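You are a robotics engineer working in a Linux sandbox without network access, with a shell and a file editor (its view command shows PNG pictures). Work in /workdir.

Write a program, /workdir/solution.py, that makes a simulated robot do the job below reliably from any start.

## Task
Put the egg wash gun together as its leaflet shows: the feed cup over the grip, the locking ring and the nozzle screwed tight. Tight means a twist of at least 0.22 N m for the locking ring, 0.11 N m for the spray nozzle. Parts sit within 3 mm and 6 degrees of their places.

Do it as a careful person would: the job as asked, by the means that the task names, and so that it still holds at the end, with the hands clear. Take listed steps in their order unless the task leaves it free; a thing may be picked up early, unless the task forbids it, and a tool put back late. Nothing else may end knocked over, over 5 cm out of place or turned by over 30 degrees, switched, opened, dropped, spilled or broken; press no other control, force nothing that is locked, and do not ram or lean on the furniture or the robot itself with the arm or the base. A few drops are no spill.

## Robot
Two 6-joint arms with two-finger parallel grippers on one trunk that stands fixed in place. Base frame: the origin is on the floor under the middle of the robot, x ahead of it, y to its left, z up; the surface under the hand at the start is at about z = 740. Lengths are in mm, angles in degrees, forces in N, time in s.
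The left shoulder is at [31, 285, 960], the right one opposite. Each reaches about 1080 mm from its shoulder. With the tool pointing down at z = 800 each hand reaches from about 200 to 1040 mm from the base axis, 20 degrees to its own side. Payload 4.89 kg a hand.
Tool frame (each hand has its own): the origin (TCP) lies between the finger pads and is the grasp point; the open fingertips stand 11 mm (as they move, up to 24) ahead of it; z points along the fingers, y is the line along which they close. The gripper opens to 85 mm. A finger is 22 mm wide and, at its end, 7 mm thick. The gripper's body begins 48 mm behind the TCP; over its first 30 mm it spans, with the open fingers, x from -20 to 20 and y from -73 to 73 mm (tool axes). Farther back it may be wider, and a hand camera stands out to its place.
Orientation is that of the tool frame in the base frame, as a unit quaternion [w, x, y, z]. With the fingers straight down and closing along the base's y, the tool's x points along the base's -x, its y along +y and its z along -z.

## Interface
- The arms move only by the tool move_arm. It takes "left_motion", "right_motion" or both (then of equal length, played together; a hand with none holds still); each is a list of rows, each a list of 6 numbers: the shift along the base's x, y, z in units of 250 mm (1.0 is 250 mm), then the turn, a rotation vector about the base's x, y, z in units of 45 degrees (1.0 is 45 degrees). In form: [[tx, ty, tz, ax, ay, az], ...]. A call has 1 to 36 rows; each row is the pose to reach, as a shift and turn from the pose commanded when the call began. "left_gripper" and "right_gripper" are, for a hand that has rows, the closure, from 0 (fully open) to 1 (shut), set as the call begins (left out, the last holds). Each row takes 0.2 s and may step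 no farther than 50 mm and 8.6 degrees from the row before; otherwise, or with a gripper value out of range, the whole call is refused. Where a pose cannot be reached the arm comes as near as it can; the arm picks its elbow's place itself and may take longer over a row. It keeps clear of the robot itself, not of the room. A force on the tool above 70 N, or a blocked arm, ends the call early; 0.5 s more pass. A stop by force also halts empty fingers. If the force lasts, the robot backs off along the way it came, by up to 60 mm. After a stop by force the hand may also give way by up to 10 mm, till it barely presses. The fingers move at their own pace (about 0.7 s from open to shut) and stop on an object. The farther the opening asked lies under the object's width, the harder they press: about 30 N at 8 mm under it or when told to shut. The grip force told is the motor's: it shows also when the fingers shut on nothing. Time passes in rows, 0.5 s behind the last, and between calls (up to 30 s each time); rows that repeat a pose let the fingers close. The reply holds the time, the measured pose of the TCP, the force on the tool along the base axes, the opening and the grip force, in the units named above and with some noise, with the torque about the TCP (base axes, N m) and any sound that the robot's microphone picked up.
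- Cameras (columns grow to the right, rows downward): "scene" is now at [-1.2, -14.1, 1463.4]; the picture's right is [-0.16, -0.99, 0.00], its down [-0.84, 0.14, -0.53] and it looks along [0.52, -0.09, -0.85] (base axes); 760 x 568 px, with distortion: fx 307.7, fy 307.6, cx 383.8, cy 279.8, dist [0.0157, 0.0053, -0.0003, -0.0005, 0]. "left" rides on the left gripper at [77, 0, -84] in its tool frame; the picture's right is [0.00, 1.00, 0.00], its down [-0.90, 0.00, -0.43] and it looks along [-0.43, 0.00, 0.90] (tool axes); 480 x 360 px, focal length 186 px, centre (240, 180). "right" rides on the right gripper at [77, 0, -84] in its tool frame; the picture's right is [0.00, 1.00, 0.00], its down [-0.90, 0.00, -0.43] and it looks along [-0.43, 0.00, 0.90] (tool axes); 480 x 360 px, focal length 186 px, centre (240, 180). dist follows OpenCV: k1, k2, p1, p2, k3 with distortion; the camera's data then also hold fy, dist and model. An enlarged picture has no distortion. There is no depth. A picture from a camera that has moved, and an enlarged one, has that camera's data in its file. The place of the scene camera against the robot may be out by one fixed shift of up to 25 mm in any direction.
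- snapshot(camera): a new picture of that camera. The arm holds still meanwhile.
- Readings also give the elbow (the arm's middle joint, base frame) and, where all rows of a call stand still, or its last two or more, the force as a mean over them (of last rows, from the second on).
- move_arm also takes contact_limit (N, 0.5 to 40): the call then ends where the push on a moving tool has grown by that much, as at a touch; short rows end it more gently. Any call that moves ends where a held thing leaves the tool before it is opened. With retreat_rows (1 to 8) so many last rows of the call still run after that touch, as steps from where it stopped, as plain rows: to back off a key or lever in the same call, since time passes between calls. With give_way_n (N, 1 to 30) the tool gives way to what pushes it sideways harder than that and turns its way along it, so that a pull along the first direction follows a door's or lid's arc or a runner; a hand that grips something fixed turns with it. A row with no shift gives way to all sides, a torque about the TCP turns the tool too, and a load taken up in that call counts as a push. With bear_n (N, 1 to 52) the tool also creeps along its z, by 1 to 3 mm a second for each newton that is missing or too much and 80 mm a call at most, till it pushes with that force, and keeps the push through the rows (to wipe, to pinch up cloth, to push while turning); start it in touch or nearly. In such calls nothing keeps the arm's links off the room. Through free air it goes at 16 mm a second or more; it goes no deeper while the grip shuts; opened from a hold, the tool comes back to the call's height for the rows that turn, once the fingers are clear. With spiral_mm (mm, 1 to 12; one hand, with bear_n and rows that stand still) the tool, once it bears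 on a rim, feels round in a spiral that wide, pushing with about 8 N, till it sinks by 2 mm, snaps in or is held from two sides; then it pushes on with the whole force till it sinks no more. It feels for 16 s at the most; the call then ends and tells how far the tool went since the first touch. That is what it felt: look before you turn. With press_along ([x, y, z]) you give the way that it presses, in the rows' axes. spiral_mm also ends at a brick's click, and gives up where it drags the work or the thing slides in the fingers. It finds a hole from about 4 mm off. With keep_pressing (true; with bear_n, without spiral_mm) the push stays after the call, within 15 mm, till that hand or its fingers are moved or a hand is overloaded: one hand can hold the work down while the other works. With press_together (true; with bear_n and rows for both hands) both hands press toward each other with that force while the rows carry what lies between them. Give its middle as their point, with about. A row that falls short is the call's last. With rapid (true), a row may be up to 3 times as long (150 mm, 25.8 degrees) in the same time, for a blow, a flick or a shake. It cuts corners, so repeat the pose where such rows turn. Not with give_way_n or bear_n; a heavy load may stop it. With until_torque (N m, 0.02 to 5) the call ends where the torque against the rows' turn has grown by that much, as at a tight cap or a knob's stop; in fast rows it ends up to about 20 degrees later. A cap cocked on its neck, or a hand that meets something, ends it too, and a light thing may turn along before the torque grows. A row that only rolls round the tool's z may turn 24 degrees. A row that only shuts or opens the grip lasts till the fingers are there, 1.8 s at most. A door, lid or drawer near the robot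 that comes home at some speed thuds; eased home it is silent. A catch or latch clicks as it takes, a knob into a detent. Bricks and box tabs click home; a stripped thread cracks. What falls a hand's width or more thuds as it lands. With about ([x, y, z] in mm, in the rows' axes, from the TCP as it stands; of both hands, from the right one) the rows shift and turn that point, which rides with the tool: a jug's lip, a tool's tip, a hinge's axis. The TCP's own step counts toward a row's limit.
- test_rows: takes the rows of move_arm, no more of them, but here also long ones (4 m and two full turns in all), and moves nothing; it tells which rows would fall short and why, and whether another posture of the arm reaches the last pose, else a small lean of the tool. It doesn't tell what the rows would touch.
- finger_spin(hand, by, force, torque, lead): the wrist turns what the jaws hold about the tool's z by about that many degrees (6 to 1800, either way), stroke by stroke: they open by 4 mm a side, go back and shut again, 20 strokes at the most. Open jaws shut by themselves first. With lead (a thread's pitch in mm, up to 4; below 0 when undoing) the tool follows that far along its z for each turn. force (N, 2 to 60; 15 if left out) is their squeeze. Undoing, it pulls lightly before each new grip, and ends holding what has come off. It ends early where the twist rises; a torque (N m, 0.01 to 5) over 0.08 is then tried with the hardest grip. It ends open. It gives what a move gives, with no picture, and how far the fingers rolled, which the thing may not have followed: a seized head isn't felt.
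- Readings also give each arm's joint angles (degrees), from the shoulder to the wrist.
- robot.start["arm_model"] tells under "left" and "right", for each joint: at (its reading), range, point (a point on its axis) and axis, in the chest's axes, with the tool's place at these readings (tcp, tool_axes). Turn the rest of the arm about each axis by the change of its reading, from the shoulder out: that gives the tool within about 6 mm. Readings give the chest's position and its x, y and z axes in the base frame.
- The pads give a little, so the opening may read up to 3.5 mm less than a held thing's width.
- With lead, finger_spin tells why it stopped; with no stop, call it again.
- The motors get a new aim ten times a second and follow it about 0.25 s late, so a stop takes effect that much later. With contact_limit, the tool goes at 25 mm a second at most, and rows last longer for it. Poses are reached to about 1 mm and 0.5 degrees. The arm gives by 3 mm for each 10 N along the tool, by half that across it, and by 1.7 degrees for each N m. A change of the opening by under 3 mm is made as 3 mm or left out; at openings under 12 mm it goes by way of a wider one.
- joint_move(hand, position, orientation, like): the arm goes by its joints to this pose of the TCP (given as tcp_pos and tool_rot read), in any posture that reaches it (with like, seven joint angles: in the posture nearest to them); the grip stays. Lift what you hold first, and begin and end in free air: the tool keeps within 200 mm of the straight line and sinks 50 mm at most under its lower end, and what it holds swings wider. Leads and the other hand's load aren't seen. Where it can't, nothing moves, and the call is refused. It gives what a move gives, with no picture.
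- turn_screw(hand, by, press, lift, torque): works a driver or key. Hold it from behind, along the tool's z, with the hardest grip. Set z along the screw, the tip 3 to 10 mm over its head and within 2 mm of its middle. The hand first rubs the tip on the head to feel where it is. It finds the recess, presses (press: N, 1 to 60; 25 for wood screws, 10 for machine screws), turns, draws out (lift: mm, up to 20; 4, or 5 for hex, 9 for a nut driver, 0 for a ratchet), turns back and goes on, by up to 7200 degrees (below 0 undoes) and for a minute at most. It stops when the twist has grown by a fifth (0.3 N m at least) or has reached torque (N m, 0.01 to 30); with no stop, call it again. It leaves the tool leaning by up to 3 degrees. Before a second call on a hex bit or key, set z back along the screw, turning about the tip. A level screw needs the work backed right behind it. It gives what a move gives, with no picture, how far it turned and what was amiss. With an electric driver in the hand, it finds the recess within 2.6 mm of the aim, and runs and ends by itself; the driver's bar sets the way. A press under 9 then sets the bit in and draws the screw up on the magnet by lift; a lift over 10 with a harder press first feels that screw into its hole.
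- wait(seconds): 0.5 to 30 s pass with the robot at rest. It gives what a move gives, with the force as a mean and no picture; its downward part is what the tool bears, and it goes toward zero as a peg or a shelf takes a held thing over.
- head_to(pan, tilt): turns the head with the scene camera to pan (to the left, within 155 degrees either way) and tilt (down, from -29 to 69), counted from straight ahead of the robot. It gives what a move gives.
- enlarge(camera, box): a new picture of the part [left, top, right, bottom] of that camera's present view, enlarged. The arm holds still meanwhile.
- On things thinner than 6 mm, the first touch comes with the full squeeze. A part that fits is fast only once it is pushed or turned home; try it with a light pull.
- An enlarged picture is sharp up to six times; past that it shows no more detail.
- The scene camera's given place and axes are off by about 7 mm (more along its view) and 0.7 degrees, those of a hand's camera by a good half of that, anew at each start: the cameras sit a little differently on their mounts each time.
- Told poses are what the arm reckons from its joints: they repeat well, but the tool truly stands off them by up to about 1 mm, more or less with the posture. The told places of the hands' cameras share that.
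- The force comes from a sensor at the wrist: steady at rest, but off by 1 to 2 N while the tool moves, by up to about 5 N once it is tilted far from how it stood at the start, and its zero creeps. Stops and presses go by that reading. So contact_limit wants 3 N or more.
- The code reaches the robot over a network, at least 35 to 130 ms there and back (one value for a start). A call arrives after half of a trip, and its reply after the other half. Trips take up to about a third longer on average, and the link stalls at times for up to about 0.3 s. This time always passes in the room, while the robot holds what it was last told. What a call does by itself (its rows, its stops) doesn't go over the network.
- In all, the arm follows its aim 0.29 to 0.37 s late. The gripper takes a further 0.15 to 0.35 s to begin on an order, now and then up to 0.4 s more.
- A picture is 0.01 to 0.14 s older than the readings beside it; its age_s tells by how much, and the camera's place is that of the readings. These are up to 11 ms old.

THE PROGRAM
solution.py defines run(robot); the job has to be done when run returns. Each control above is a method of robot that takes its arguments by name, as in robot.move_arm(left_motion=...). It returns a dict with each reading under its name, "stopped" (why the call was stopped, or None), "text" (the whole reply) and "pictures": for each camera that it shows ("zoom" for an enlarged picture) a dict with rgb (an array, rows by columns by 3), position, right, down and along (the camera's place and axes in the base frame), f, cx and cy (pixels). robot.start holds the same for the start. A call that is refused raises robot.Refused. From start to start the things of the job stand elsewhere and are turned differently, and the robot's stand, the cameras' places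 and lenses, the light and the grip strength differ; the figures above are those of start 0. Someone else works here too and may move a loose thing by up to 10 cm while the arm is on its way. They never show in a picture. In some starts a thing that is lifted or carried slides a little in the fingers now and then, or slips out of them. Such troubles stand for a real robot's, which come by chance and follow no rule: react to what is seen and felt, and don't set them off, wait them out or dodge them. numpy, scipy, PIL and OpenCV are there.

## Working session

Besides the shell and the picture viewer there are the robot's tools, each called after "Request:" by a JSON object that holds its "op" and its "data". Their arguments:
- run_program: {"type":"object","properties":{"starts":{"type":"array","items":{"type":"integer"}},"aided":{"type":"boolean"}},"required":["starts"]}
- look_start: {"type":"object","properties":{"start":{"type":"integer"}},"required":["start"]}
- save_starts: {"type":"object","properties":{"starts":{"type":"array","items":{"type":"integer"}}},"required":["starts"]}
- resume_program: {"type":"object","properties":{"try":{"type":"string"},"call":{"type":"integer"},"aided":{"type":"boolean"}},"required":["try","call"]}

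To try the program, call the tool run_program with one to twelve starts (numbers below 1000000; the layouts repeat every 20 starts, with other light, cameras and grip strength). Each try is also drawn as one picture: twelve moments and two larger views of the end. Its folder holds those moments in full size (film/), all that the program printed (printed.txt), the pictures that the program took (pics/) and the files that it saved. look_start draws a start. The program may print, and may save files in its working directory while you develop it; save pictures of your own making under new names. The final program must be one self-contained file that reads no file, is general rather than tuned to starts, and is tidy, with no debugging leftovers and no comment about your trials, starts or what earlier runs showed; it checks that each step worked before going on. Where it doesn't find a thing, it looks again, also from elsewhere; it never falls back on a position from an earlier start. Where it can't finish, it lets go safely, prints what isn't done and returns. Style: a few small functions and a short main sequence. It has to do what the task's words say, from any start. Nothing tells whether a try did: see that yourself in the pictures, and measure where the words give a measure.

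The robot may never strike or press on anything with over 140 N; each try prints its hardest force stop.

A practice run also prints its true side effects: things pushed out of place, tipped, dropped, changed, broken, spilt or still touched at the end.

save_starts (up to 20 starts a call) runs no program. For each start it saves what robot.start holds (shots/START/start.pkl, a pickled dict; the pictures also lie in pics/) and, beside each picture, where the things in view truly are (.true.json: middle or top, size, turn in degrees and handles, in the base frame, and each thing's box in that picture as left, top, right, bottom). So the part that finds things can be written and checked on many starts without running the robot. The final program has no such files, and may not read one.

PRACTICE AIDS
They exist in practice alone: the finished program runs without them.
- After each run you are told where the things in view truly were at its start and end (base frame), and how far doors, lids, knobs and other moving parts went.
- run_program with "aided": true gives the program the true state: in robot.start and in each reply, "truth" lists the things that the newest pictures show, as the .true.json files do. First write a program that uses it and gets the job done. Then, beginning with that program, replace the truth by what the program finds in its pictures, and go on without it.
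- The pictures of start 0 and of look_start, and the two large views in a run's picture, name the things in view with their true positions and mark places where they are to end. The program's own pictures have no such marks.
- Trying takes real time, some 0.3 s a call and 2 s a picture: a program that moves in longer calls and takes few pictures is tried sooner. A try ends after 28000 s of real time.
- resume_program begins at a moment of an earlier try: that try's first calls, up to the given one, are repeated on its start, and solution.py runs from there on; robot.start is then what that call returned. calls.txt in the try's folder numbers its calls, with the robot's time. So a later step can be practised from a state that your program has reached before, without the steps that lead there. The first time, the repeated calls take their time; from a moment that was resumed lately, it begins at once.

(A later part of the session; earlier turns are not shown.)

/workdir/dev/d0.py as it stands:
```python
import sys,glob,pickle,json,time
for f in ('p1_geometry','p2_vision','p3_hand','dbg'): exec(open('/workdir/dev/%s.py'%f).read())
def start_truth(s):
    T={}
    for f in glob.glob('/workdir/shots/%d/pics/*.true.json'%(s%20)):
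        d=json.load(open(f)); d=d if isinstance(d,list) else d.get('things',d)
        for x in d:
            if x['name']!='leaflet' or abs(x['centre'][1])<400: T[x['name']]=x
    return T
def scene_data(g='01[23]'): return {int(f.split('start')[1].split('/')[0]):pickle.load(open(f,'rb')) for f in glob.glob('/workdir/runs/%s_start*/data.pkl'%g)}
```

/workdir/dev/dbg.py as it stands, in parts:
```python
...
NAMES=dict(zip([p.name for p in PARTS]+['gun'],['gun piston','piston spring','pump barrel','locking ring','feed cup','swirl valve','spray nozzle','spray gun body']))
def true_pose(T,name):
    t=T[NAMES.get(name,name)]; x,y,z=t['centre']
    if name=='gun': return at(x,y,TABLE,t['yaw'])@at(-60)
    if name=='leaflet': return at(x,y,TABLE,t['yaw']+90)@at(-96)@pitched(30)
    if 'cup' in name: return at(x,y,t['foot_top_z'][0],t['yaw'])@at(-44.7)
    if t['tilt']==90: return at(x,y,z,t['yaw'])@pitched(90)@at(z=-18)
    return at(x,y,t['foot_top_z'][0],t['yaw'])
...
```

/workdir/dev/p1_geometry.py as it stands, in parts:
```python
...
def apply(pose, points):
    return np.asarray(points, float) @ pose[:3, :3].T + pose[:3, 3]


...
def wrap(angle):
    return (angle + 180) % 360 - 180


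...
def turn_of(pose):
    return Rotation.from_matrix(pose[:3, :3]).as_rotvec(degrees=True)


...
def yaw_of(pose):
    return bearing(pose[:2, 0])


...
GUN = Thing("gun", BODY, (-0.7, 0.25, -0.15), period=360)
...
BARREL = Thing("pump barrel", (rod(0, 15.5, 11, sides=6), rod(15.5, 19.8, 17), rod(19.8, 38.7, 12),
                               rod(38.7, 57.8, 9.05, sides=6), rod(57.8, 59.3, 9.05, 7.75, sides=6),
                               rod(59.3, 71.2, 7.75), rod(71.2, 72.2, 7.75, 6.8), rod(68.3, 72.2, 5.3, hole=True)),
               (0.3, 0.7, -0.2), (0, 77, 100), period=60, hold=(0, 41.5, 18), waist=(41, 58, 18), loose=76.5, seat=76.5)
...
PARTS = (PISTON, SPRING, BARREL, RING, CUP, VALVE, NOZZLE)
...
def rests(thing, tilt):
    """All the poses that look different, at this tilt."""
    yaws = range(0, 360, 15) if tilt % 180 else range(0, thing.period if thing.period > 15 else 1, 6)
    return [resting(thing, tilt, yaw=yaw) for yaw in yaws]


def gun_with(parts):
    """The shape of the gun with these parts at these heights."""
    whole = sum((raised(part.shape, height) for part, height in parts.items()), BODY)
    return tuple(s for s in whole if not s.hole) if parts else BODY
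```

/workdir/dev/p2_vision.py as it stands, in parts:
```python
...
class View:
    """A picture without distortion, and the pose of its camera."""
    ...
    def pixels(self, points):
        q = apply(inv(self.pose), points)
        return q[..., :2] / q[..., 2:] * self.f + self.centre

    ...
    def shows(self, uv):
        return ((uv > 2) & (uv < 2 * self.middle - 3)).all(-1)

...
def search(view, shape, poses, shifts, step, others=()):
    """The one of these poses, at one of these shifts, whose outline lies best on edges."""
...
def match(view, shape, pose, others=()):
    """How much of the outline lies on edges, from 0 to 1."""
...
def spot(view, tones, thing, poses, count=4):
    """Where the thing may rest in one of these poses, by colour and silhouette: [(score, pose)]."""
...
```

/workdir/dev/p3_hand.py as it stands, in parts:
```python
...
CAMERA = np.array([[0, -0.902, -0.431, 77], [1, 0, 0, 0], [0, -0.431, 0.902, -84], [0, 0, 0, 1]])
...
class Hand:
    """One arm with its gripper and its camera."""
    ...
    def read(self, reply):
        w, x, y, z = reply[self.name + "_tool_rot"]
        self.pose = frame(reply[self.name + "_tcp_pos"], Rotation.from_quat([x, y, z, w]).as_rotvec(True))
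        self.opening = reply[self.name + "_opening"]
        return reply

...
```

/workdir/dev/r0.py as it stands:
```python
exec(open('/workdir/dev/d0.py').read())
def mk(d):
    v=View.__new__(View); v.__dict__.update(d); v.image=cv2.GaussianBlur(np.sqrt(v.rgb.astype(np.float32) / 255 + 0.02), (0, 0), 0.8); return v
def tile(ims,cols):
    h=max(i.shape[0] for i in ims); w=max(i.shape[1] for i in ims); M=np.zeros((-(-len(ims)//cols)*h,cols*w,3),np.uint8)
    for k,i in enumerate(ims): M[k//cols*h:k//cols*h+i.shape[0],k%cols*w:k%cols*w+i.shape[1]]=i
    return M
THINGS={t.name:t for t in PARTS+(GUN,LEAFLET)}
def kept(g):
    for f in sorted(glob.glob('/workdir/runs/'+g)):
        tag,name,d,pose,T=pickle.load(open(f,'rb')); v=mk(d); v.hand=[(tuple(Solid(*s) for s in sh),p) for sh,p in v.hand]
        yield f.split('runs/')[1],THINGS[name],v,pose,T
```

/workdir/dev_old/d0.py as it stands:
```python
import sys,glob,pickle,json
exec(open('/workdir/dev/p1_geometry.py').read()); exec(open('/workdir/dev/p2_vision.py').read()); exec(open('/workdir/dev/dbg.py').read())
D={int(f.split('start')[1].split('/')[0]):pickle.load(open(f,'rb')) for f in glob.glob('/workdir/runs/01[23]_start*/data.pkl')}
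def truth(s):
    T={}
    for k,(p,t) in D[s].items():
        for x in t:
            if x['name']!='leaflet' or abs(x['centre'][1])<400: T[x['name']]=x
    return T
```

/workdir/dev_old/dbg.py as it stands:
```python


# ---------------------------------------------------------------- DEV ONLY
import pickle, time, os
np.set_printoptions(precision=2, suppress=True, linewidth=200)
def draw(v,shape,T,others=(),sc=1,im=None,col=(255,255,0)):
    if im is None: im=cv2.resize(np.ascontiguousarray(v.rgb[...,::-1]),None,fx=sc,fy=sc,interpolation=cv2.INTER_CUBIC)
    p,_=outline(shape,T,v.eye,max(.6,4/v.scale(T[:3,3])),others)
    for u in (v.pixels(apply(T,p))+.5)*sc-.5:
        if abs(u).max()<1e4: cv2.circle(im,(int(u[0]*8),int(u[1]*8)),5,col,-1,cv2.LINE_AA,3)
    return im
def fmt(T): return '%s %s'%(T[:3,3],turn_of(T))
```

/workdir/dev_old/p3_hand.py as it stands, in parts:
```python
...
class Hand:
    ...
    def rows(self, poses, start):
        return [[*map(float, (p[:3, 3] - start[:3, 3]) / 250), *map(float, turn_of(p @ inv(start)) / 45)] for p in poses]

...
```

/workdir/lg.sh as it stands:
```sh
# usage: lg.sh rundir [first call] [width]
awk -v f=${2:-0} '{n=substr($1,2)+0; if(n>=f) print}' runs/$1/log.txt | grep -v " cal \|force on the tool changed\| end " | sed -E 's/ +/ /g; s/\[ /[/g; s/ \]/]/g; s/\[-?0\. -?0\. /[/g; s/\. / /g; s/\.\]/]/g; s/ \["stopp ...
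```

Request:
{"op": "run_program", "data": {"starts": [100,107,108,110,111,112], "aided": true}}

```text
start 100: the program ran to its end; ended at 2474 s after 889 calls; force stops 0; side effects: gun cup on the floor; gun cup was dropped, not set down; picture: runs/039_start100/film.png
truly, at the start (base frame, mm): spray gun body middle [525.0, -2.0, 786.0], turned -35.0 degrees; gun piston middle [365.0, 196.0, 766.0], turned -56.0 degrees; piston spring middle [545.0, -281.0, 750.0], turned -166.0 degrees; pump barrel middle [380.0, -41.0, 776.0], turned -70.0 degrees; feed cup middle [302.0, -53.0, 765.0], turned 84.0 degrees; swirl valve middle [409.0, 223.0, 748.0], turned 9.0 degrees; locking ring middle [484.0, -166.0, 751.0], turned -179.0 degrees; spray nozzle middle [392.0, 114.0, 754.0], turned -101.0 degrees; leaflet middle [801.0, -113.0, 873.0], turned -82.0 degrees; cube tin middle [615.0, -610.0, 767.0], turned -90.0 degrees; cube tin middle [715.0, -610.0, 767.0], turned -90.0 degrees
truly, at the end (base frame, mm): spray gun body middle [427.0, 71.0, 786.0], turned 140.0 degrees; gun piston middle [472.0, 32.0, 832.0], turned 86.0 degrees; piston spring middle [473.0, 32.0, 821.0], turned 46.0 degrees; pump barrel middle [473.0, 32.0, 853.0], turned 143.0 degrees; feed cup middle [-22.0, -655.0, 25.0], turned 14.0 degrees; swirl valve middle [409.0, 223.0, 748.0], turned 9.0 degrees; locking ring middle [473.0, 32.0, 830.0], turned 7.0 degrees; spray nozzle middle [462.0, 120.0, 754.0], turned -180.0 degrees; cube tin middle [615.0, -610.0, 767.0], turned -90.0 degrees; cube tin middle [615.0, -702.0, 767.0], turned -90.0 degrees
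Not done (the feed cup was not found): feed cup, swirl valve, spray nozzle

start 107: the program ran to its end; ended at 1272 s after 418 calls; force stops 0; side effects: none; picture: runs/039_start107/film.png
truly, at the start (base frame, mm): spray gun body middle [563.0, -122.0, 786.0], turned -103.0 degrees; gun piston middle [572.0, 136.0, 766.0], turned 24.0 degrees; piston spring middle [658.0, 134.0, 750.0], turned -137.0 degrees; pump barrel middle [369.0, -10.0, 776.0], turned 123.0 degrees; feed cup middle [406.0, -219.0, 765.0], turned 72.0 degrees; swirl valve middle [456.0, -55.0, 748.0], turned 98.0 degrees; locking ring middle [411.0, 92.0, 751.0], turned 36.0 degrees; spray nozzle middle [505.0, 97.0, 754.0], turned 61.0 degrees; leaflet middle [797.0, 11.0, 873.0], turned -92.0 degrees
truly, at the end (base frame, mm): spray gun body middle [563.0, -122.0, 786.0], turned -103.0 degrees; gun piston middle [576.0, -64.0, 832.0], turned 11.0 degrees; piston spring middle [576.0, -64.0, 821.0], turned -174.0 degrees; pump barrel middle [576.0, -64.0, 853.0], turned 137.0 degrees; feed cup middle [567.0, -108.0, 863.0], turned -103.0 degrees; swirl valve middle [577.0, -64.0, 893.0], turned -175.0 degrees; locking ring middle [576.0, -64.0, 830.0], turned 27.0 degrees; spray nozzle middle [576.0, -64.0, 896.0], turned -131.0 degrees; cube tin middle [615.0, -610.0, 767.0], turned -90.0 degrees; cube tin middle [615.0, -702.0, 767.0], turned -90.0 degrees

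start 108: the program ran to its end; ended at 1302 s after 435 calls; force stops 0; side effects: none; picture: runs/039_start108/film.png
truly, at the start (base frame, mm): spray gun body middle [576.0, -19.0, 786.0], turned 59.0 degrees; gun piston middle [402.0, 96.0, 766.0], turned 16.0 degrees; piston spring middle [448.0, 102.0, 750.0], turned -178.0 degrees; pump barrel middle [455.0, 157.0, 776.0], turned 168.0 degrees; feed cup middle [410.0, -107.0, 765.0], turned -28.0 degrees; swirl valve middle [476.0, -186.0, 748.0], turned -169.0 degrees; locking ring middle [695.0, 248.0, 751.0], turned -74.0 degrees; spray nozzle middle [607.0, 139.0, 754.0], turned -176.0 degrees; leaflet middle [810.0, -81.0, 873.0], turned -102.0 degrees
truly, at the end (base frame, mm): spray gun body middle [581.0, -28.0, 786.0], turned 54.0 degrees; gun piston middle [546.0, -77.0, 832.0], turned -22.0 degrees; piston spring middle [546.0, -77.0, 821.0], turned 132.0 degrees; pump barrel middle [546.0, -77.0, 853.0], turned 175.0 degrees; feed cup middle [571.0, -41.0, 863.0], turned 55.0 degrees; locking ring middle [546.0, -77.0, 830.0], turned -120.0 degrees; spray nozzle middle [546.0, -77.0, 896.0], turned 24.0 degrees

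start 110: the program ran to its end; ended at 1330 s after 442 calls; force stops 0; side effects: none; picture: runs/039_start110/film.png
truly, at the start (base frame, mm): spray gun body middle [485.0, -15.0, 786.0], turned -90.0 degrees; gun piston middle [272.0, 24.0, 766.0], turned -37.0 degrees; piston spring middle [580.0, 25.0, 750.0], turned 35.0 degrees; pump barrel middle [366.0, 208.0, 776.0], turned 119.0 degrees; feed cup middle [502.0, -182.0, 765.0], turned -156.0 degrees; swirl valve middle [612.0, 211.0, 748.0], turned 136.0 degrees; locking ring middle [370.0, 123.0, 751.0], turned 52.0 degrees; spray nozzle middle [392.0, 26.0, 754.0], turned -72.0 degrees; leaflet middle [748.0, 4.0, 873.0], turned -93.0 degrees; cube tin middle [565.0, -560.0, 767.0], turned -90.0 degrees; cube tin middle [665.0, -560.0, 767.0], turned -90.0 degrees
truly, at the end (base frame, mm): spray gun body middle [485.0, -11.0, 786.0], turned -92.0 degrees; piston spring middle [488.0, 49.0, 821.0], turned -177.0 degrees; pump barrel middle [487.0, 49.0, 853.0], turned 150.0 degrees; feed cup middle [488.0, 4.0, 863.0], turned -90.0 degrees; locking ring middle [487.0, 49.0, 830.0], turned 13.0 degrees; spray nozzle middle [487.0, 49.0, 896.0], turned 119.0 degrees; cube tin middle [565.0, -652.0, 767.0], turned -90.0 degrees; cube tin middle [565.0, -560.0, 767.0], turned -90.0 degrees; frozen plain dough roll middle [545.0, -775.0, 764.0], turned -90.0 degrees

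start 111: the program ran to its end; ended at 1290 s after 432 calls; force stops 0; side effects: none; picture: runs/039_start111/film.png
truly, at the start (base frame, mm): spray gun body middle [488.0, 150.0, 786.0], turned 178.0 degrees; gun piston middle [385.0, 231.0, 766.0], turned 142.0 degrees; piston spring middle [438.0, 9.0, 750.0], turned -141.0 degrees; pump barrel middle [474.0, 318.0, 776.0], turned 80.0 degrees; feed cup middle [375.0, -190.0, 765.0], turned 82.0 degrees; swirl valve middle [492.0, 17.0, 748.0], turned 113.0 degrees; locking ring middle [536.0, 292.0, 751.0], turned -93.0 degrees; spray nozzle middle [448.0, 79.0, 754.0], turned -175.0 degrees; leaflet middle [792.0, 8.0, 873.0], turned -84.0 degrees
truly, at the end (base frame, mm): spray gun body middle [490.0, 153.0, 786.0], turned 176.0 degrees; gun piston middle [549.0, 149.0, 832.0], turned -177.0 degrees; piston spring middle [549.0, 149.0, 821.0], turned 166.0 degrees; pump barrel middle [549.0, 149.0, 853.0], turned 56.0 degrees; feed cup middle [505.0, 152.0, 863.0], turned 176.0 degrees; swirl valve middle [550.0, 149.0, 893.0], turned 118.0 degrees; locking ring middle [549.0, 149.0, 830.0], turned -126.0 degrees; spray nozzle middle [549.0, 149.0, 896.0], turned -124.0 degrees; cube tin middle [615.0, -602.0, 767.0], turned -90.0 degrees

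start 112: the program ran to its end; ended at 1526 s after 484 calls; force stops 0; side effects: none; picture: runs/039_start112/film.png
truly, at the start (base frame, mm): spray gun body middle [557.0, -136.0, 786.0], turned -106.0 degrees; gun piston middle [551.0, 21.0, 766.0], turned 114.0 degrees; piston spring middle [387.0, 106.0, 750.0], turned 104.0 degrees; pump barrel middle [379.0, -7.0, 776.0], turned 92.0 degrees; feed cup middle [539.0, -339.0, 765.0], turned -61.0 degrees; swirl valve middle [445.0, -144.0, 748.0], turned 154.0 degrees; locking ring middle [499.0, 114.0, 751.0], turned 124.0 degrees; spray nozzle middle [441.0, 252.0, 754.0], turned -3.0 degrees; leaflet middle [822.0, -10.0, 873.0], turned -107.0 degrees
truly, at the end (base frame, mm): spray gun body middle [542.0, -129.0, 786.0], turned -121.0 degrees; gun piston middle [574.0, -78.0, 832.0], turned 38.0 degrees; piston spring middle [574.0, -79.0, 821.0], turned 75.0 degrees; pump barrel middle [573.0, -78.0, 853.0], turned 59.0 degrees; feed cup middle [550.0, -116.0, 863.0], turned -121.0 degrees; swirl valve middle [573.0, -78.0, 893.0], turned -141.0 degrees; locking ring middle [573.0, -78.0, 830.0], turned 145.0 degrees; spray nozzle middle [573.0, -78.0, 896.0], turned 105.0 degrees
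```

```bash
cd /workdir; for s in 100 107 108 110 111 112; do echo == $s; grep "INJECT\|FAILED" runs/039_start$s/log.txt | cut -c1-100; done; sh lg.sh 039_start100 150 170 | grep -v "guess" | head -90
```

```text
== 100
#171 FAILED stopped in row 4 (right hand): the held thing left the tool; the commanded pose is now t
#235 FAILED stopped in row 5 (left hand): the held thing left the tool; the commanded pose is now th
#332 FAILED the locking ring was no longer there
#360 INJECT locking ring row 3 of 7
#363 FAILED the held thing left the tool
#445 FAILED the gun was not seen where it had been
#497 FAILED the gun was not found
#554 FAILED the feed cup was no longer there
#575 INJECT feed cup row 11 of 14
#578 FAILED the held thing left the tool
#657 FAILED the feed cup was not found
#733 FAILED the feed cup was not found
#813 FAILED the feed cup was not found
#886 FAILED the feed cup was not found
== 107
#167 INJECT pump barrel row 1 of 7
#170 FAILED the held thing left the tool
#311 INJECT swirl valve row 2 of 7
#314 FAILED the held thing left the tool
== 108
#201 INJECT locking ring row 1 of 7
#204 FAILED the held thing left the tool
#349 INJECT spray nozzle row 3 of 7
#352 FAILED the held thing left the tool
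== 110
#189 INJECT locking ring row 6 of 13
#192 FAILED the held thing left the tool
#290 INJECT feed cup row 1 of 7
#293 FAILED the held thing left the tool
== 111
#213 INJECT feed cup row 4 of 7
#216 FAILED the held thing left the tool
#316 INJECT spray nozzle row 19 of 22
#319 FAILED the held thing left the tool
== 112
#147 INJECT spring row 1 of 7
#150 FAILED the held thing left the tool
#258 INJECT locking ring row 9 of 13
#261 FAILED the held thing left the tool
#152 gun 0.51 [474.7 32.3] [-35.1] T:[475.8 32.4] [-35] t0
#154 load spring 0.51 14.7 [-0.26 -0.09 0.41] x0.1 t-0.4 exp [474.5 32.8 891.8] [0.01 0.17 39.9] T:[476 33 894] [-126] t0
#157 down None -5.9 T:[475 33 826] [-126] t0
#161 gun 0.53 [474.7 32.3] [-35.2] T:[475.8 32.4] [-35] t0
#161 sits spring 0.79 0.80 [473.6 31.9 811.4] [-35.2] T:[475 32 811] [-130] t0
#161 pick pump barrel 241.3 right tilt 0 roll -13 width 18 put tilt 0 roll 20
#165 hover pump barrel 0.64 [378.8 -41.5] [50.5] T:[380 -41] [-70] t0
#168 gripped 18.0 41.3 [0.24 -0.21 0.64]
#170 load pump barrel 0.55 18.0 [0.95 0.32 1.9] x1.8 t-0.2 exp [378.0 -41.7 749.6] [0.11 0.16 50.4] T:[380 -41 752] [-70] t1
#170 adopted
#171 move_arm stopped in row 4 (right hand): the held thing left the tool; the commanded pose is now the measured one ['stopped in row 4 (right hand): the held thing left
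#171 FAILED stopped in row 4 (right hand): the held thing left the tool; the commanded pose is now the measured one
#175 confirm gun 0.58 [474.6 32.2] [-35.3] T:[475.8 32.4] [-35] t0
#211 candidate pump barrel 0.78 0.00
#221 confirm pump barrel 0.62 [377.5 -41.2] [-10.1] T:[380 -41] [-70] t0
#221 pick pump barrel 238.5 left tilt 0 roll 61 width 18 put tilt 0 roll 24
#228 hover pump barrel 0.66 [379.4 -40.9] [-9.8] T:[380 -41] [-70] t0
#231 gripped 18.0 37.7 [0.73 -0.41 -0.56]
#233 load pump barrel 0.62 18.0 [0.51 0.11 -0.9] x0.1 t-0.3 exp [379.3 -42.1 752.8] [-0.07 0.09 -9.7] T:[380 -41 752] [-70] t1
#235 move_arm stopped in row 5 (left hand): the held thing left the tool; the commanded pose is now the measured one ['heard: thud', 'stopped in row 5 (left hand): the he
#235 FAILED stopped in row 5 (left hand): the held thing left the tool; the commanded pose is now the measured one
#242 confirm gun 0.59 [474.5 32.0] [-35.4] T:[475.8 32.4] [-35] t0
#278 candidate pump barrel 0.79 0.00
#288 confirm pump barrel 0.62 [379.1 -43.0] [-10.4] T:[381 -43] [-70] t0
#288 pick pump barrel 238.5 right tilt 0 roll -14 width 18 put tilt 0 roll 20
#293 hover pump barrel 0.60 [379.3 -42.8] [-9.7] T:[381 -43] [-70] t0
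#296 gripped 18.0 34.8 [-0.76 -0.13 -0.46]
#298 load pump barrel 0.45 18.0 [-0.16 0.14 1.6] x0.7 t-1.7 exp [379.0 -43.1 749.6] [-0.1 0.16 -9.8] T:[380 -43 752] [-70] t0
#301 gun 0.53 [474.7 32.2] [-35.1] T:[475.8 32.4] [-35] t0
#303 load pump barrel 0.59 18.0 [-0.01 0.28 -0.48] x0.2 t-0.3 exp [475.0 32.4 891.3] [-0.23 -0.04 25.1] T:[476 33 891] [-35] t0
#306 down stopped in row 12 (right hand): the forc 2.6 T:[476 33 817] [-35] t0
#307 load pump barrel 0.57 18.0 [-0.3] x0.1 t-0.0 exp [474.1 31.9 817.2] [-0.11 0.41 24.6] T:[476 33 817] [-35] t0
#308 move_arm None ['the right tool went since the first touch: [-1.5, -1.9, 0.1]']
#308 spiral 2.9 [2.1, 2.2, 6.3] [472.5 30.4 819.4] [0.38 0.71 23.9] T:[474 31 816] [-36] t1
#309 down stopped in row 3 (right hand): the force 2.4 T:[474 32 817] [-36] t0
#310 load pump barrel 0.58 18.0 [0.17] x0.1 t-0.0 exp [472.3 31.1 817.0] [0.48 0.58 23.8] T:[474 32 817] [-36] t0
#311 move_arm stopped in row 3 (right hand): it sank and bears again, or is held from two sides; the commanded pose is now the measured one ['the right tool went since th
#311 spiral 3.2 [0.5, -2.4, -1.0] [474.9 34.2 819.7] [-0.33 1.1 25.4] T:[476 35 816] [-35] t3
#312 down stopped in row 2 (right hand): the force 3.2 T:[476 35 816] [-35] t3
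#313 load pump barrel 0.58 18.0 [0.58] x0.3 t-0.0 exp [474.7 34.5 817.7] [-0.57 1.1 25.4] T:[476 35 817] [-35] t3
#314 move_arm None ['the right tool went since the first touch: [-3.1, -2.1, -0.5]']
#314 off right [472.5 32.9 884.1] [81.6 -159.8 -0.36] [475.5 34.6 884.8] [83.5 -158.6 0.18] roll 20.5 3
#314 spiral 2.5 [1.6, -0.1, 6.1] [471.9 33.0 819] [-0.07 1.0 24.0] T:[473 34 816] [-36] t2
#315 off right [471.1 32.5 930.2] [82.6 -158.7 -0.72] [472.5 32.9 934.1] [81.6 -159.8 -0.36] roll 19.1 14
#317 gun 0.50 [472.5 34.1] [-33.9] T:[473.8 35.4] [-35] t0
#319 load pump barrel 0.58 18.0 [0.27 0.73 -0.15] x0.6 t-2.3 exp [471.0 34.1 891.8] [-0.18 0.13 28.7] T:[473 35 891] [-31] t2
#322 down stopped in row 8 (right hand): the force 16.8 T:[474 35 831] [-31] t2
#323 load pump barrel 0.51 18.0 [-0.11] x0.1 t-0.0 exp [472.3 34.3 831.8] [0.33 0 28.7] T:[474 35 831] [-31] t2
#324 move_arm stopped in row 3 (right hand): it sank and bears again, or is held from two sides; the commanded pose is now the measured one ['the right tool went since th
#324 spiral 1.6 [-0.2, 0.2, -0.1] [473.8 34.7 818.1] [1.0 -1.0 28.2] T:[474 35 817] [-32] t0
#328 gun 0.52 [472.4 34.1] [-33.4] T:[473.8 35.4] [-35] t0
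#328 sits pump barrel 0.70 0.24 [472.4 34.1 816.7] [-32.1] T:[474 35 817] [-32] t0
#328 pick locking ring 242.1 right tilt 0 roll -0 width 49.8 put tilt 0 roll 6
#332 hover locking ring 0.16 [477.7 -163.9] [0] T:[406 -149] [-178] t0
#332 FAILED the locking ring was no longer there
#338 confirm gun 0.67 [473.0 34.3] [-34.2] T:[473.8 35.4] [-35] t0
#344 confirm locking ring 0.15 [478.2 -153.3] [0] T:[404 -149] [-178] t0
#346 candidate locking ring 0.79 0.00
#349 confirm locking ring 0.74 [403.1 -149.5] [0] T:[404 -149] [-178] t0
#349 pick locking ring 239.6 left tilt 0 roll 2 width 49.8 put tilt 0 roll -5
#355 hover locking ring 0.77 [404.0 -149.2] [0] T:[404 -149] [-178] t0
#358 gripped 49.2 43.2 [-0.38 0.05 0.31]
#360 load locking ring 0.65 49.2 [-0.33 0.03 -1.1] x0.9 t-0.3 exp [403.8 -149.9 752.9] [0.03 0.14 0.02] T:[404 -150 752] [-178] t0
#360 INJECT locking ring row 3 of 7
#363 FAILED the held thing left the tool
#367 confirm gun 0.68 [473.2 34.3] [-34.6] T:[473.8 35.4] [-35] t0
#401 candidate locking ring 0.81 180.0
#411 confirm locking ring 0.74 [402.5 -150.5] [0] T:[404 -150] [-175] t0
#411 pick locking ring 237.8 right tilt 0 roll -5 width 49.8 put tilt 0 roll 5
#416 hover locking ring 0.69 [402.5 -150.5] [0] T:[404 -150] [-175] t0
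#419 gripped 50.1 36.1 [-0.28 0.35 -0.99]
#421 load locking ring 0.66 50.1 [-0.06 0 1.3] x0.7 t-2.3 exp [402.4 -150.2 750.9] [0 0.04 0.04] T:[404 -150 753] [-174] t0
#424 gun 0.51 [472.8 34.3] [-33.7] T:[473.8 35.4] [-35] t0
#426 load locking ring 0.62 50.1 [-0.1 -0.08 1.5] x0.8 t-1.7 exp [472.9 34.5 921.5] [0.15 0.06 26.3] T:[474 35 923] [-148] t0
#429 down stopped in row 16 (right hand): the forc 0.30 T:[474 35 826] [-148] t0
#434 gun 0.47 [472.4 34.3] [-32.8] T:[473.8 35.4] [-35] t0
#434 sits locking ring 0.71 -0.02 [472.4 34.3 825.6] [-32.8] T:[474 35 826] [-148] t0
#439 finger_spin None ['fingers rolled: 1050.0', 'strokes: 7']
#439 spin [473.3 34.7 848.6] [-151.8 -96.4 -0] 73.5 -150.2
#440 finger_spin the twist at the wrist rose to the torque asked for ['fingers rolled: 241.0', 'strokes: 5', 'stopped: the twist at the wrist rose to the torque asked for
#440 spin [473.7 32.1 849.6] [179.6 0.54 0.9] 73.5 145.1
#445 gun 0.37 [470.9 31.4] [-30.2] T:[472.2 32.0] [142] t0
#445 FAILED the gun was not seen where it had been
#451 confirm gun 0.40 [471.8 31.5] [-34.3] T:[472.2 32.0] [142] t0
#453 candidate gun 0.27 0.00
#455 confirm gun 0.26 [439.7 53.6] [142.1] T:[472.2 32.0] [142] t0
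#488 candidate gun 0.47 0.00
#491 confirm gun 0.12 [574.2 104.5] [-144.0] T:[472.2 32.0] [142] t0
#491 candidate gun 0.39 0.00
#493 confirm gun 0.28 [471.7 31.7] [-144.3] T:[472.2 32.0] [142] t0
```

```bash
cd /workdir; python3 - <<'E'
import glob,re
for d in sorted(glob.glob('runs/03[4-9]_*')):
    try: L=open(d+'/log.txt').read().split('\n')
    except: continue
    out=[]; yaw=None; pend=None
    for l in L:
        m=re.match(r'#\d+ gun .*T:\[.*\] \[.* (-?[\d.]+)\] t',l)
        if m:
            y=float(m.group(1))
            if pend: out.append('%s dyaw %+.0f |'%(' '.join(pend),(y-yaw+180)%360-180)); pend=None
            yaw=y
        m=re.search(r"finger_spin.*rolled: (-?[\d.]+)', 'strokes: (\d+)",l)
        if m: pend=(pend or [])+['%d/%s'%(float(m.group(1)),m.group(2))]
    if out: print(d[5:],*out)
E
grep -n "finger_spin" runs/039_start100/calls.txt | head -3; sed -n 432,441p runs/039_start100/calls.txt | cut -c1-140
```

```text
035_start22 1050/7 38/2 dyaw -2 | 1050/7 40/2 dyaw +0 |
035_start24 1050/7 37/2 dyaw -1 |
035_start25 1050/7 38/2 dyaw -2 | 1050/7 36/2 dyaw +0 |
035_start61 1050/7 39/2 dyaw +0 | 1050/7 19/2 dyaw +0 |
037_start23 1050/7 37/2 dyaw -1 | 1050/7 18/2 dyaw +0 |
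037_start24 1050/7 37/2 dyaw +0 | 1050/7 17/2 dyaw +0 |
037_start26 1050/7 38/2 dyaw -3 | 1050/7 18/2 dyaw +0 |
038_start101 870/6 225/4 dyaw -3 | 1050/7 18/2 dyaw +0 |
038_start102 870/6 225/4 dyaw -11 | 1050/7 36/2 dyaw -1 |
038_start107 1050/7 37/2 dyaw +0 |
038_start109 1050/7 37/2 dyaw +1 | 1050/7 36/2 dyaw +0 |
039_start100 1050/7 241/5 dyaw +177 | 1/2 dyaw -2 |
039_start107 1050/7 38/2 dyaw +0 | 1050/7 46/2 dyaw +0 |
039_start108 1050/7 39/2 dyaw -3 | 1050/7 19/2 dyaw +0 |
039_start110 1050/7 39/2 dyaw +0 | 1050/7 19/2 dyaw +0 |
039_start111 1050/7 38/2 dyaw +0 | 1050/7 36/2 dyaw +0 |
039_start112 870/6 226/4 dyaw -12 | 1050/7 18/2 dyaw -3 |
439:439 1283.0 s finger_spin
440:440 1334.9 s finger_spin
543:543 1587.6 s finger_spin
432 1196.6 s move_arm
433 1198.1 s move_arm
434 1198.3 s enlarge
435 1204.6 s move_arm
436 1206.5 s move_arm
437 1208.3 s move_arm
438 1212.1 s move_arm
439 1283.0 s finger_spin
440 1334.9 s finger_spin
441 1337.2 s move_arm
```

```bash
cd /workdir; cat > solution.py <<'E'
import numpy as np
def run(robot):
    H='right'
    def mv(rows,**k):
        g=k.pop('grip',None)
        if g is not None: k[H+'_gripper']=g
        return robot.move_arm(**{H+'_motion':rows},**k)
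    def turn(a,step,**k):
        n=int(np.ceil(abs(a)/step)); rows=[[0,0,0,0,0,a*(i+1)/n/45] for i in range(n)]
        return mv(rows+[rows[-1]]*3,**k)
    def truth():
        r=robot.snapshot(camera='scene'); T={t['name']:t for t in r['truth']}
        return [(n[:6],T[n]['yaw'],T[n]['centre'][2]) for n in ('spray gun body','locking ring') if n in T]
    def show(tag,r): print(tag,'Tz %.3f'%r[H+'_wrist_torque'][2],'F',r[H+'_ft_force'],'j6',r[H+'_joint angles'][-1],'z',r[H+'_tcp_pos'][2],'op',r[H+'_opening'],r['stopped'],truth())
    show('start',robot.wait(seconds=1))
    show('back',turn(150,8))
    show('grip',mv([[0]*6]*4,grip=1-38/85))
    for i in range(14): show('t%d'%i,turn(-5,2.5))
    show('press',mv([[0]*6]*6,bear_n=15,keep_pressing=True))
    for i in range(5): show('p%d'%i,turn(-4,2,bear_n=15,keep_pressing=True))
E
```

```text
(no output)
```

Request:
{"op": "resume_program", "data": {"try": "runs/039_start100", "call": 439, "aided": true}}

```text
start 100: the program ran to its end; ended at 1331 s after 46 calls; force stops 0; side effects: gun nut is still touched; picture: runs/040_start100/film.png
truly, at the start (base frame, mm): spray gun body middle [525.0, -2.0, 786.0], turned -35.0 degrees; gun piston middle [365.0, 196.0, 766.0], turned -56.0 degrees; piston spring middle [545.0, -281.0, 750.0], turned -166.0 degrees; pump barrel middle [380.0, -41.0, 776.0], turned -70.0 degrees; feed cup middle [302.0, -53.0, 765.0], turned 84.0 degrees; swirl valve middle [409.0, 223.0, 748.0], turned 9.0 degrees; locking ring middle [484.0, -166.0, 751.0], turned -179.0 degrees; spray nozzle middle [392.0, 114.0, 754.0], turned -101.0 degrees; leaflet middle [801.0, -113.0, 873.0], turned -82.0 degrees; cube tin middle [615.0, -610.0, 767.0], turned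 -90.0 degrees; cube tin middle [715.0, -610.0, 767.0], turned -90.0 degrees
truly, at the end (base frame, mm): spray gun body middle [509.0, -14.0, 786.0], turned -54.0 degrees; gun piston middle [474.0, 35.0, 832.0], turned -108.0 degrees; piston spring middle [474.0, 34.0, 821.0], turned -148.0 degrees; pump barrel middle [474.0, 35.0, 853.0], turned -51.0 degrees; feed cup middle [302.0, -53.0, 765.0], turned 84.0 degrees; swirl valve middle [409.0, 223.0, 748.0], turned 9.0 degrees; locking ring middle [474.0, 35.0, 830.0], turned 171.0 degrees; spray nozzle middle [392.0, 114.0, 754.0], turned -101.0 degrees; leaflet middle [801.0, -113.0, 873.0], turned -82.0 degrees
10 F [0.6, 0.2, -0.1] j6 0.2 z 848.5 op 73.5 None [('spray ', -35.0, 786.0), ('lockin', -118.0, 831.0)]
grip Tz 0.040 F [0.1, 0.7, 0.7] j6 0.2 z 848.6 op 49.5 None [('spray ', -35.0, 786.0), ('lockin', -118.0, 831.0)]
t0 Tz 0.040 F [0.3, 0.6, 0.2] j6 5.2 z 848.6 op 49.5 None [('spray ', -35.0, 786.0), ('lockin', -124.0, 831.0)]
t1 Tz 0.030 F [0.6, 0.3, 0.5] j6 10.2 z 848.6 op 49.5 None [('spray ', -35.0, 786.0), ('lockin', -129.0, 831.0)]
t2 Tz 0.040 F [0.6, 0.3, 0.5] j6 15.3 z 848.6 op 49.5 None [('spray ', -35.0, 786.0), ('lockin', -134.0, 831.0)]
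t3 Tz 0.020 F [0.7, 0.6, 0.4] j6 20.1 z 848.5 op 49.5 None [('spray ', -35.0, 786.0), ('lockin', -139.0, 830.0)]
t4 Tz 0.030 F [0.7, 0.2, -0.3] j6 25.1 z 848.5 op 49.5 None [('spray ', -35.0, 786.0), ('lockin', -144.0, 830.0)]
t5 Tz 0.070 F [0.9, 0.8, 0.0] j6 30.1 z 848.5 op 49.5 None [('spray ', -35.0, 786.0), ('lockin', -149.0, 830.0)]
t6 Tz 0.190 F [0.9, 3.4, -0.1] j6 34.8 z 848.5 op 49.5 None [('spray ', -35.0, 786.0), ('lockin', -153.0, 830.0)]
t7 Tz 0.300 F [1.3, 3.8, -0.2] j6 39.5 z 848.5 op 49.5 None [('spray ', -35.0, 786.0), ('lockin', -158.0, 830.0)]
t8 Tz 0.500 F [1.5, 2.0, 0.2] j6 44.6 z 848.4 op 49.5 None [('spray ', -35.0, 786.0), ('lockin', -163.0, 830.0)]
t9 Tz 0.310 F [1.1, -0.3, 1.0] j6 49.5 z 848.4 op 49.5 None [('spray ', -38.0, 786.0), ('lockin', -168.0, 830.0)]
t10 Tz 0.410 F [0.1, -0.1, 1.4] j6 54.6 z 848.4 op 49.5 None [('spray ', -41.0, 786.0), ('lockin', -173.0, 830.0)]
t11 Tz 0.460 F [1.6, 0.1, 0.0] j6 59.5 z 848.4 op 49.5 None [('spray ', -45.0, 786.0), ('lockin', -178.0, 830.0)]
t12 Tz 0.450 F [1.2, 0.8, -0.2] j6 64.6 z 848.4 op 49.5 None [('spray ', -50.0, 786.0), ('lockin', 177.0, 830.0)]
t13 Tz 0.460 F [-0.5, 0.7, 0.3] j6 69.7 z 848.3 op 49.5 None [('spray ', -54.0, 786.0), ('lockin', 173.0, 830.0)]
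press Tz 0.350 F [-2.4, -2.0, 13.2] j6 69.8 z 848.3 op 49.5 None [('spray ', -54.0, 786.0), ('lockin', 172.0, 830.0)]
p0 Tz 0.810 F [-3.5, -2.4, 17.0] j6 72.8 z 847.9 op 49.5 None [('spray ', -54.0, 786.0), ('lockin', 172.0, 830.0)]
p1 Tz 0.690 F [-0.5, -1.9, 16.5] j6 76.9 z 847.2 op 49.5 None [('spray ', -54.0, 786.0), ('lockin', 172.0, 830.0)]
p2 Tz 0.590 F [-0.5, -2.2, 17.0] j6 81.3 z 846.3 op 50.1 None [('spray ', -54.0, 786.0), ('lockin', 172.0, 830.0)]
p3 Tz 0.580 F [-0.1, -1.1, 14.4] j6 85.3 z 845.5 op 50.1 None [('spray ', -54.0, 786.0), ('lockin', 171.0, 830.0)]
p4 Tz 0.410 F [0.5, -0.6, 12.1] j6 89.7 z 845.0 op 49.5 None [('spray ', -54.0, 786.0), ('lockin', 171.0, 830.0)]
```

```bash
cd /workdir; cat > solution.py <<'E'
import numpy as np
def run(robot):
    H='right'
    def mv(rows,**k):
        g=k.pop('grip',None)
        if g is not None: k[H+'_gripper']=g
        return robot.move_arm(**{H+'_motion':rows},**k)
    def turn(a,step,still=3,**k):
        n=int(np.ceil(abs(a)/step)); rows=[[0,0,0,0,0,a*(i+1)/n/45] for i in range(n)]
        return mv(rows+[rows[-1]]*still,**k)
    def truth():
        r=robot.snapshot(camera='scene'); T={t['name']:t for t in r['truth']}
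        return [T[n]['yaw'] for n in ('spray gun body','locking ring') if n in T]
    def show(tag,r):
        print(tag,'Tz %.3f'%r[H+'_wrist_torque'][2],'F',r[H+'_ft_force'],'j6',r[H+'_joint angles'][-1],'z',r[H+'_tcp_pos'][2],'op',r[H+'_opening'],r[H+'_grip_force'],r['stopped'],truth(),[l for l in r['text'].split('\n') if l.startswith(('heard','fingers'))]); return r
    r=show('spin',robot.finger_spin(hand=H,by=200,force=25,torque=0.15,lead=2))
    show('back',turn(r[H+'_joint angles'][-1],8))
    for g in (40,33,25,10,0,25): show('grip%d'%g,mv([[0]*6]*4,grip=1-g/85))
    show('t',turn(-30,1.5,0,until_torque=0.33,bear_n=6))
    show('w',robot.wait(seconds=1))
    show('open',mv([[0]*6]*4,grip=1-64/85))
    show('grip',mv([[0]*6]*4,grip=1-25/85))
    show('t',turn(-30,1.5,0,until_torque=0.33,bear_n=6))
    show('open',mv([[0]*6]*4,grip=1-64/85))
E
```

```text
(no output)
```

Request:
{"op": "resume_program", "data": {"try": "runs/039_start100", "call": 439, "aided": true}}

```text
start 100: the program ran to its end; ended at 1333 s after 28 calls; force stops 0; side effects: none; picture: runs/041_start100/film.png
truly, at the start (base frame, mm): spray gun body middle [525.0, -2.0, 786.0], turned -35.0 degrees; gun piston middle [365.0, 196.0, 766.0], turned -56.0 degrees; piston spring middle [545.0, -281.0, 750.0], turned -166.0 degrees; pump barrel middle [380.0, -41.0, 776.0], turned -70.0 degrees; feed cup middle [302.0, -53.0, 765.0], turned 84.0 degrees; swirl valve middle [409.0, 223.0, 748.0], turned 9.0 degrees; locking ring middle [484.0, -166.0, 751.0], turned -179.0 degrees; spray nozzle middle [392.0, 114.0, 754.0], turned -101.0 degrees; leaflet middle [801.0, -113.0, 873.0], turned -82.0 degrees; cube tin middle [615.0, -610.0, 767.0], turned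 -90.0 degrees; cube tin middle [715.0, -610.0, 767.0], turned -90.0 degrees
truly, at the end (base frame, mm): spray gun body middle [523.0, 1.0, 786.0], turned -35.0 degrees; pump barrel middle [474.0, 35.0, 853.0], turned -32.0 degrees; feed cup middle [302.0, -53.0, 765.0], turned 84.0 degrees; swirl valve middle [409.0, 223.0, 748.0], turned 9.0 degrees; locking ring middle [473.0, 35.0, 830.0], turned -158.0 degrees; spray nozzle middle [392.0, 114.0, 754.0], turned -101.0 degrees; leaflet middle [801.0, -113.0, 873.0], turned -82.0 degrees
spin Tz 0.000 F [0.7, 0.4, -0.3] j6 -43.1 z 849.1 op 73.2 0.1 the twist at the wrist rose to the torque asked for [-35.0, -154.0] ['fingers rolled: 29.0']
back Tz 0.010 F [0.3, 0.6, -0.3] j6 -0.3 z 849.0 op 73.2 0.0 None [-35.0, -154.0] []
grip40 Tz 0.000 F [-0.3, 1.5, 1.0] j6 -0.4 z 849.3 op 50.1 37.3 None [-35.0, -154.0] []
grip33 Tz -0.060 F [-0.5, 1.4, 1.0] j6 -0.4 z 849.3 op 50.1 37.1 None [-35.0, -154.0] []
grip25 Tz -0.060 F [-0.2, 1.3, 0.8] j6 -0.4 z 849.3 op 50.1 37.2 None [-35.0, -154.0] []
grip10 Tz 0.040 F [-0.5, 1.6, 0.9] j6 -0.4 z 849.3 op 50.1 37.1 None [-35.0, -154.0] []
grip0 Tz -0.090 F [-0.4, 0.9, 0.9] j6 -0.4 z 849.3 op 50.1 37.9 None [-35.0, -154.0] []
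grip25 Tz 0.030 F [-0.5, 1.7, 0.0] j6 -0.4 z 849.3 op 50.1 37.2 None [-35.0, -154.0] []
t Tz 0.080 F [-0.6, 1.6, 0.0] j6 2.6 z 849.3 op 50.1 37.6 stopped in row 3 (right hand): the torque grew by the amount asked; the commanded pose is now the measured one [-35.0, -157.0] []
w Tz -0.140 F [0.6, -0.1, 0.2] j6 2.4 z 849.3 op 50.1 37.3 None [-35.0, -157.0] []
open Tz 0.010 F [0.2, 0.6, -0.1] j6 2.4 z 849.3 op 63.6 0.1 None [-35.0, -157.0] []
grip Tz -0.130 F [0.3, -0.4, 0.9] j6 2.4 z 849.4 op 50.1 44.2 None [-35.0, -157.0] []
t Tz -0.270 F [0.8, -0.5, 0.3] j6 4.3 z 849.4 op 50.1 43.6 stopped in row 3 (right hand): the torque grew by the amount asked; the commanded pose is now the measured one [-35.0, -158.0] []
open Tz 0.010 F [0.8, 0.4, -0.1] j6 3.7 z 849.4 op 64.8 0.1 None [-35.0, -158.0] []
```

```bash
cd /workdir; python3 - <<'E'
s=open('solution.py').read()
s=s[:s.index("    r=show('spin'")]+"""    show('spin',robot.finger_spin(hand=H,by=1200,force=25,torque=0.22,lead=2))
    show('spin',robot.finger_spin(hand=H,by=12,force=25,torque=0.35,lead=2))
    show('spin',robot.finger_spin(hand=H,by=12,force=25,torque=0.7,lead=2))
    show('spin',robot.finger_spin(hand=H,by=12,force=60,torque=0.7))
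    show('spin',robot.finger_spin(hand=H,by=12,force=60))
"""
open('solution.py','w').write(s)
E
```

```text
(no output)
```

Request:
{"op": "resume_program", "data": {"try": "runs/039_start100", "call": 439, "aided": true}}

```text
start 100: the program ran to its end; ended at 1350 s after 10 calls; force stops 0; side effects: none; picture: runs/042_start100/film.png
truly, at the start (base frame, mm): spray gun body middle [525.0, -2.0, 786.0], turned -35.0 degrees; gun piston middle [365.0, 196.0, 766.0], turned -56.0 degrees; piston spring middle [545.0, -281.0, 750.0], turned -166.0 degrees; pump barrel middle [380.0, -41.0, 776.0], turned -70.0 degrees; feed cup middle [302.0, -53.0, 765.0], turned 84.0 degrees; swirl valve middle [409.0, 223.0, 748.0], turned 9.0 degrees; locking ring middle [484.0, -166.0, 751.0], turned -179.0 degrees; spray nozzle middle [392.0, 114.0, 754.0], turned -101.0 degrees; leaflet middle [801.0, -113.0, 873.0], turned -82.0 degrees; cube tin middle [615.0, -610.0, 767.0], turned -90.0 degrees; cube tin middle [715.0, -610.0, 767.0], turned -90.0 degrees
truly, at the end (base frame, mm): spray gun body middle [503.0, -16.0, 786.0], turned -62.0 degrees; pump barrel middle [475.0, 37.0, 853.0], turned -59.0 degrees; feed cup middle [302.0, -53.0, 765.0], turned 84.0 degrees; swirl valve middle [409.0, 223.0, 748.0], turned 9.0 degrees; locking ring middle [475.0, 37.0, 830.0], turned 167.0 degrees; spray nozzle middle [392.0, 114.0, 754.0], turned -101.0 degrees; leaflet middle [801.0, -113.0, 873.0], turned -82.0 degrees
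spin Tz 0.000 F [0.3, 0.4, -0.5] j6 -51.0 z 849.1 op 74.1 0.1 the twist at the wrist rose to the torque asked for [-35.0, -158.0] ['fingers rolled: 29.0']
spin Tz 0.010 F [0.5, 0.4, -0.1] j6 -48.0 z 849.3 op 74.1 0.0 the twist at the wrist rose to the torque asked for [-36.0, -162.0] ['fingers rolled: 0.0']
spin Tz 0.010 F [0.4, 0.4, 0.0] j6 -35.8 z 849.2 op 74.1 0.0 None [-43.0, -173.0] ['fingers rolled: 12.0']
spin Tz 0.010 F [0.5, 0.2, 0.0] j6 -24.2 z 850.2 op 74.1 0.0 None [-52.0, 177.0] ['fingers rolled: 12.0']
spin Tz 0.010 F [0.2, 0.4, -0.7] j6 -12.8 z 851.4 op 74.1 0.0 None [-62.0, 167.0] ['fingers rolled: 12.0']
```

```bash
cd /workdir/dev; cat > t5.py <<'E'
exec(open('d0.py').read())
for f in sorted(glob.glob('/workdir/shots/*/start.pkl'))[:12]:
    class R: start=pickle.load(open(f,'rb'))
    o=[]
    for n in ('left','right'):
        h=Hand(R,n); p=R.start['pictures'][n]; M=inv(CAMERA)@inv(h.pose)@View(p).told
        o+=[(inv(h.pose)@View(p).told)[:3,3],turn_of(M),round(p['f'],1)]
    print(f.split('/')[3],*o)
E
python3 t5.py; cd ..; sed -n 165,171p runs/039_start100/calls.txt; ls runs/039_start100/pics | sed -n 100,104p
```

```text
0 [ 76.6   0.3 -85.2] [-0.07 -0.04 -0.05] 186.0 [ 75.8  -0.4 -84. ] [-0.05  0.01 -0.07] 186.0
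1 [ 76.63  -0.2  -85.15] [ 0.07  0.05 -0.02] 186.0 [ 76.6  -1.2 -84.2] [ 0.01  0.03 -0.01] 186.0
10 [ 76.9   0.3 -85. ] [ 0.19  0.07 -0.05] 186.0 [ 75.7   0.4 -84.5] [0.19 0.02 0.02] 186.0
11 [ 77.27   0.2  -85.05] [-0.02 -0.04  0.09] 186.0 [ 76.5   0.7 -84.2] [0.   0.02 0.09] 186.0
12 [ 77.    0.  -85.2] [-0.05  0.05 -0.08] 186.0 [ 77.6   0.5 -84.2] [-0.06  0.07 -0.06] 186.0
13 [ 78.7   0.2 -83.9] [ 0.09  0.03 -0.  ] 186.0 [ 76.4   0.4 -84.3] [0.05 0.06 0.  ] 186.0
14 [ 76.6  -0.1 -85.1] [0.04 0.07 0.  ] 186.0 [ 76.27  -0.95 -84.05] [0.08 0.1  0.01] 186.0
15 [ 76.8   0.  -85.2] [ 0.19 -0.09 -0.04] 186.0 [ 77.6  -0.9 -84.4] [ 0.19 -0.07 -0.02] 186.0
16 [ 76.67   0.05 -85.15] [-0.07 -0.11 -0.04] 186.0 [ 77.03  -1.17 -84.25] [-0.09  0.02 -0.04] 186.0
17 [ 76.8   0.1 -85. ] [-0.03 -0.01  0.01] 186.0 [ 76.4   0.7 -83.9] [-0.05 -0.03 -0.07] 186.0
18 [ 77.2  -0.3 -85.2] [0.1  0.07 0.  ] 186.0 [ 77.4    0.65 -84.1 ] [0.04 0.11 0.08] 186.0
19 [ 77.07  -0.17 -85.15] [0.07 0.06 0.04] 186.0 [ 77.    1.1 -84. ] [0.07 0.02 0.01] 186.0
165 428.6 s enlarge
166 430.9 s move_arm
167 435.1 s move_arm
168 437.0 s move_arm
169 439.2 s move_arm
170 439.3 s enlarge
171 441.1 s move_arm
150_zoom.png
153_zoom.json
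153_zoom.png
159_zoom.json
159_zoom.png
```

```bash
cd /workdir; python3 - <<'E'
import glob,re
for d in sorted(glob.glob('runs/03[7-9]_*')):
    L=open(d+'/log.txt').read().split('\n'); out={'left':[],'right':[]}; st=0
    for l in L:
        if ' pick ' in l: hand='left' if ' left ' in l else 'right'; st='tilt 0 ' in l and 'nozzle' not in l and 'put tilt 0' in l
        m=re.match(r'#\d+ load .* exp \[(.*?)\].*T:\[(.*?)\]',l)
        if m and st:
            st=0; out[hand].append('%+.1f'%(float(m.group(1).split()[2])-752))
    print(d[5:],'L',*out['left'],' R',*out['right'])
E
cat runs/039_start100/pics/153_zoom.json | cut -c1-600
```

```text
037_start23 L  R -0.3 +0.2 -0.1 -0.5 -0.6 -0.4
037_start24 L +1.5 +1.0 +0.8 +0.9  R -0.0 -0.8 -0.9
037_start26 L +0.7 +0.2 +0.5  R -0.0 -0.2 -0.5
038_start100 L +0.8 +1.4  R -1.7 -2.1
038_start101 L +0.7 +21.3 -0.2  R -0.6 +0.0 +0.3 -0.4 -0.4
038_start102 L +0.8 +1.0 +1.1 +0.6  R +0.3 -0.4 -0.4
038_start107 L +0.3  R -0.1 -0.0 -0.1 -0.1 -0.5 -0.1
038_start108 L +1.2 +0.7  R -0.2
038_start109 L +1.0 +1.1 +0.3  R +0.1 +0.1 -0.5 -0.8 -0.0
039_start100 L +0.2 +0.9 +0.9  R -2.9 -2.4 -2.3 -1.1 -2.8
039_start107 L +1.1 +0.9 +0.6 +1.1 +1.2  R +0.0 -0.9
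039_start108 L +1.3 +1.4 +0.6 +0.5  R -0.9 -1.1 -0.0
039_start110 L +0.1 +0.7 +1.4 +0.7 +0.8 +0.4 +1.2  R -0.4
039_start111 L +1.0 +0.8 +0.3 +1.0 +0.8 +0.8  R -0.6
039_start112 L +0.5  R +0.3 +0.8 +0.5 -0.1 -0.1 -0.8 +0.3
{"position": [287.6, 195.6, 956.0], "right": [0.0034, 1.0, -0.0009], "down": [0.9035, -0.0027, 0.4286], "along": [0.4286, -0.0023, -0.9035], "f": 930.2, "cx": 225.0, "cy": 235.0, "age_s": 0.099}
```

```bash
cd /workdir/dev; cat > t6.py <<'E'
exec(open('r0.py').read())
import re
n=0
for f,thing,v,places,T in kept('03[7-9]*/k*_sweep.pkl'):
    G=true_pose(T,'gun'); 
    if not v.shows(v.pixels(apply(G,[(0,0,92),(150,0,50),(-35,0,50)]))).all(): continue
    built={p:p.seat for p in PARTS if NAMES[p.name] in T and abs(T[NAMES[p.name]]['foot_top_z'][0]-740-p.seat)<6}
    if BARREL not in built: continue
    n+=1
    if n%4: continue
    tones=v.tones(200,[(THINGS[k].shape,p) for k,p in places.items() if k!='gun']+v.hand); o=[]
    for g in (GUN,GUN._replace(shape=gun_with(built))):
        c=sorted(spot(v,tones,g,rests(g,0)),key=lambda x:-x[0])
        o.append(' '.join('%.2f/%.0f/%.0f'%(s,norm((p-G)[:2,3]),wrap(yaw_of(p)-yaw_of(G))) for s,p in c[:2]))
    print(f[:17],len(built),'|',o[0],'|',o[1],flush=True)
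E
timeout 500 python3 t6.py | head -40
```

```text
038_start102/k542 6 | 0.42/3/-1 | 0.50/3/-1
039_start100/k834 4 | 0.42/3/-2 | 0.44/2/-2
039_start111/k338 6 | 0.32/32/14 | 
```

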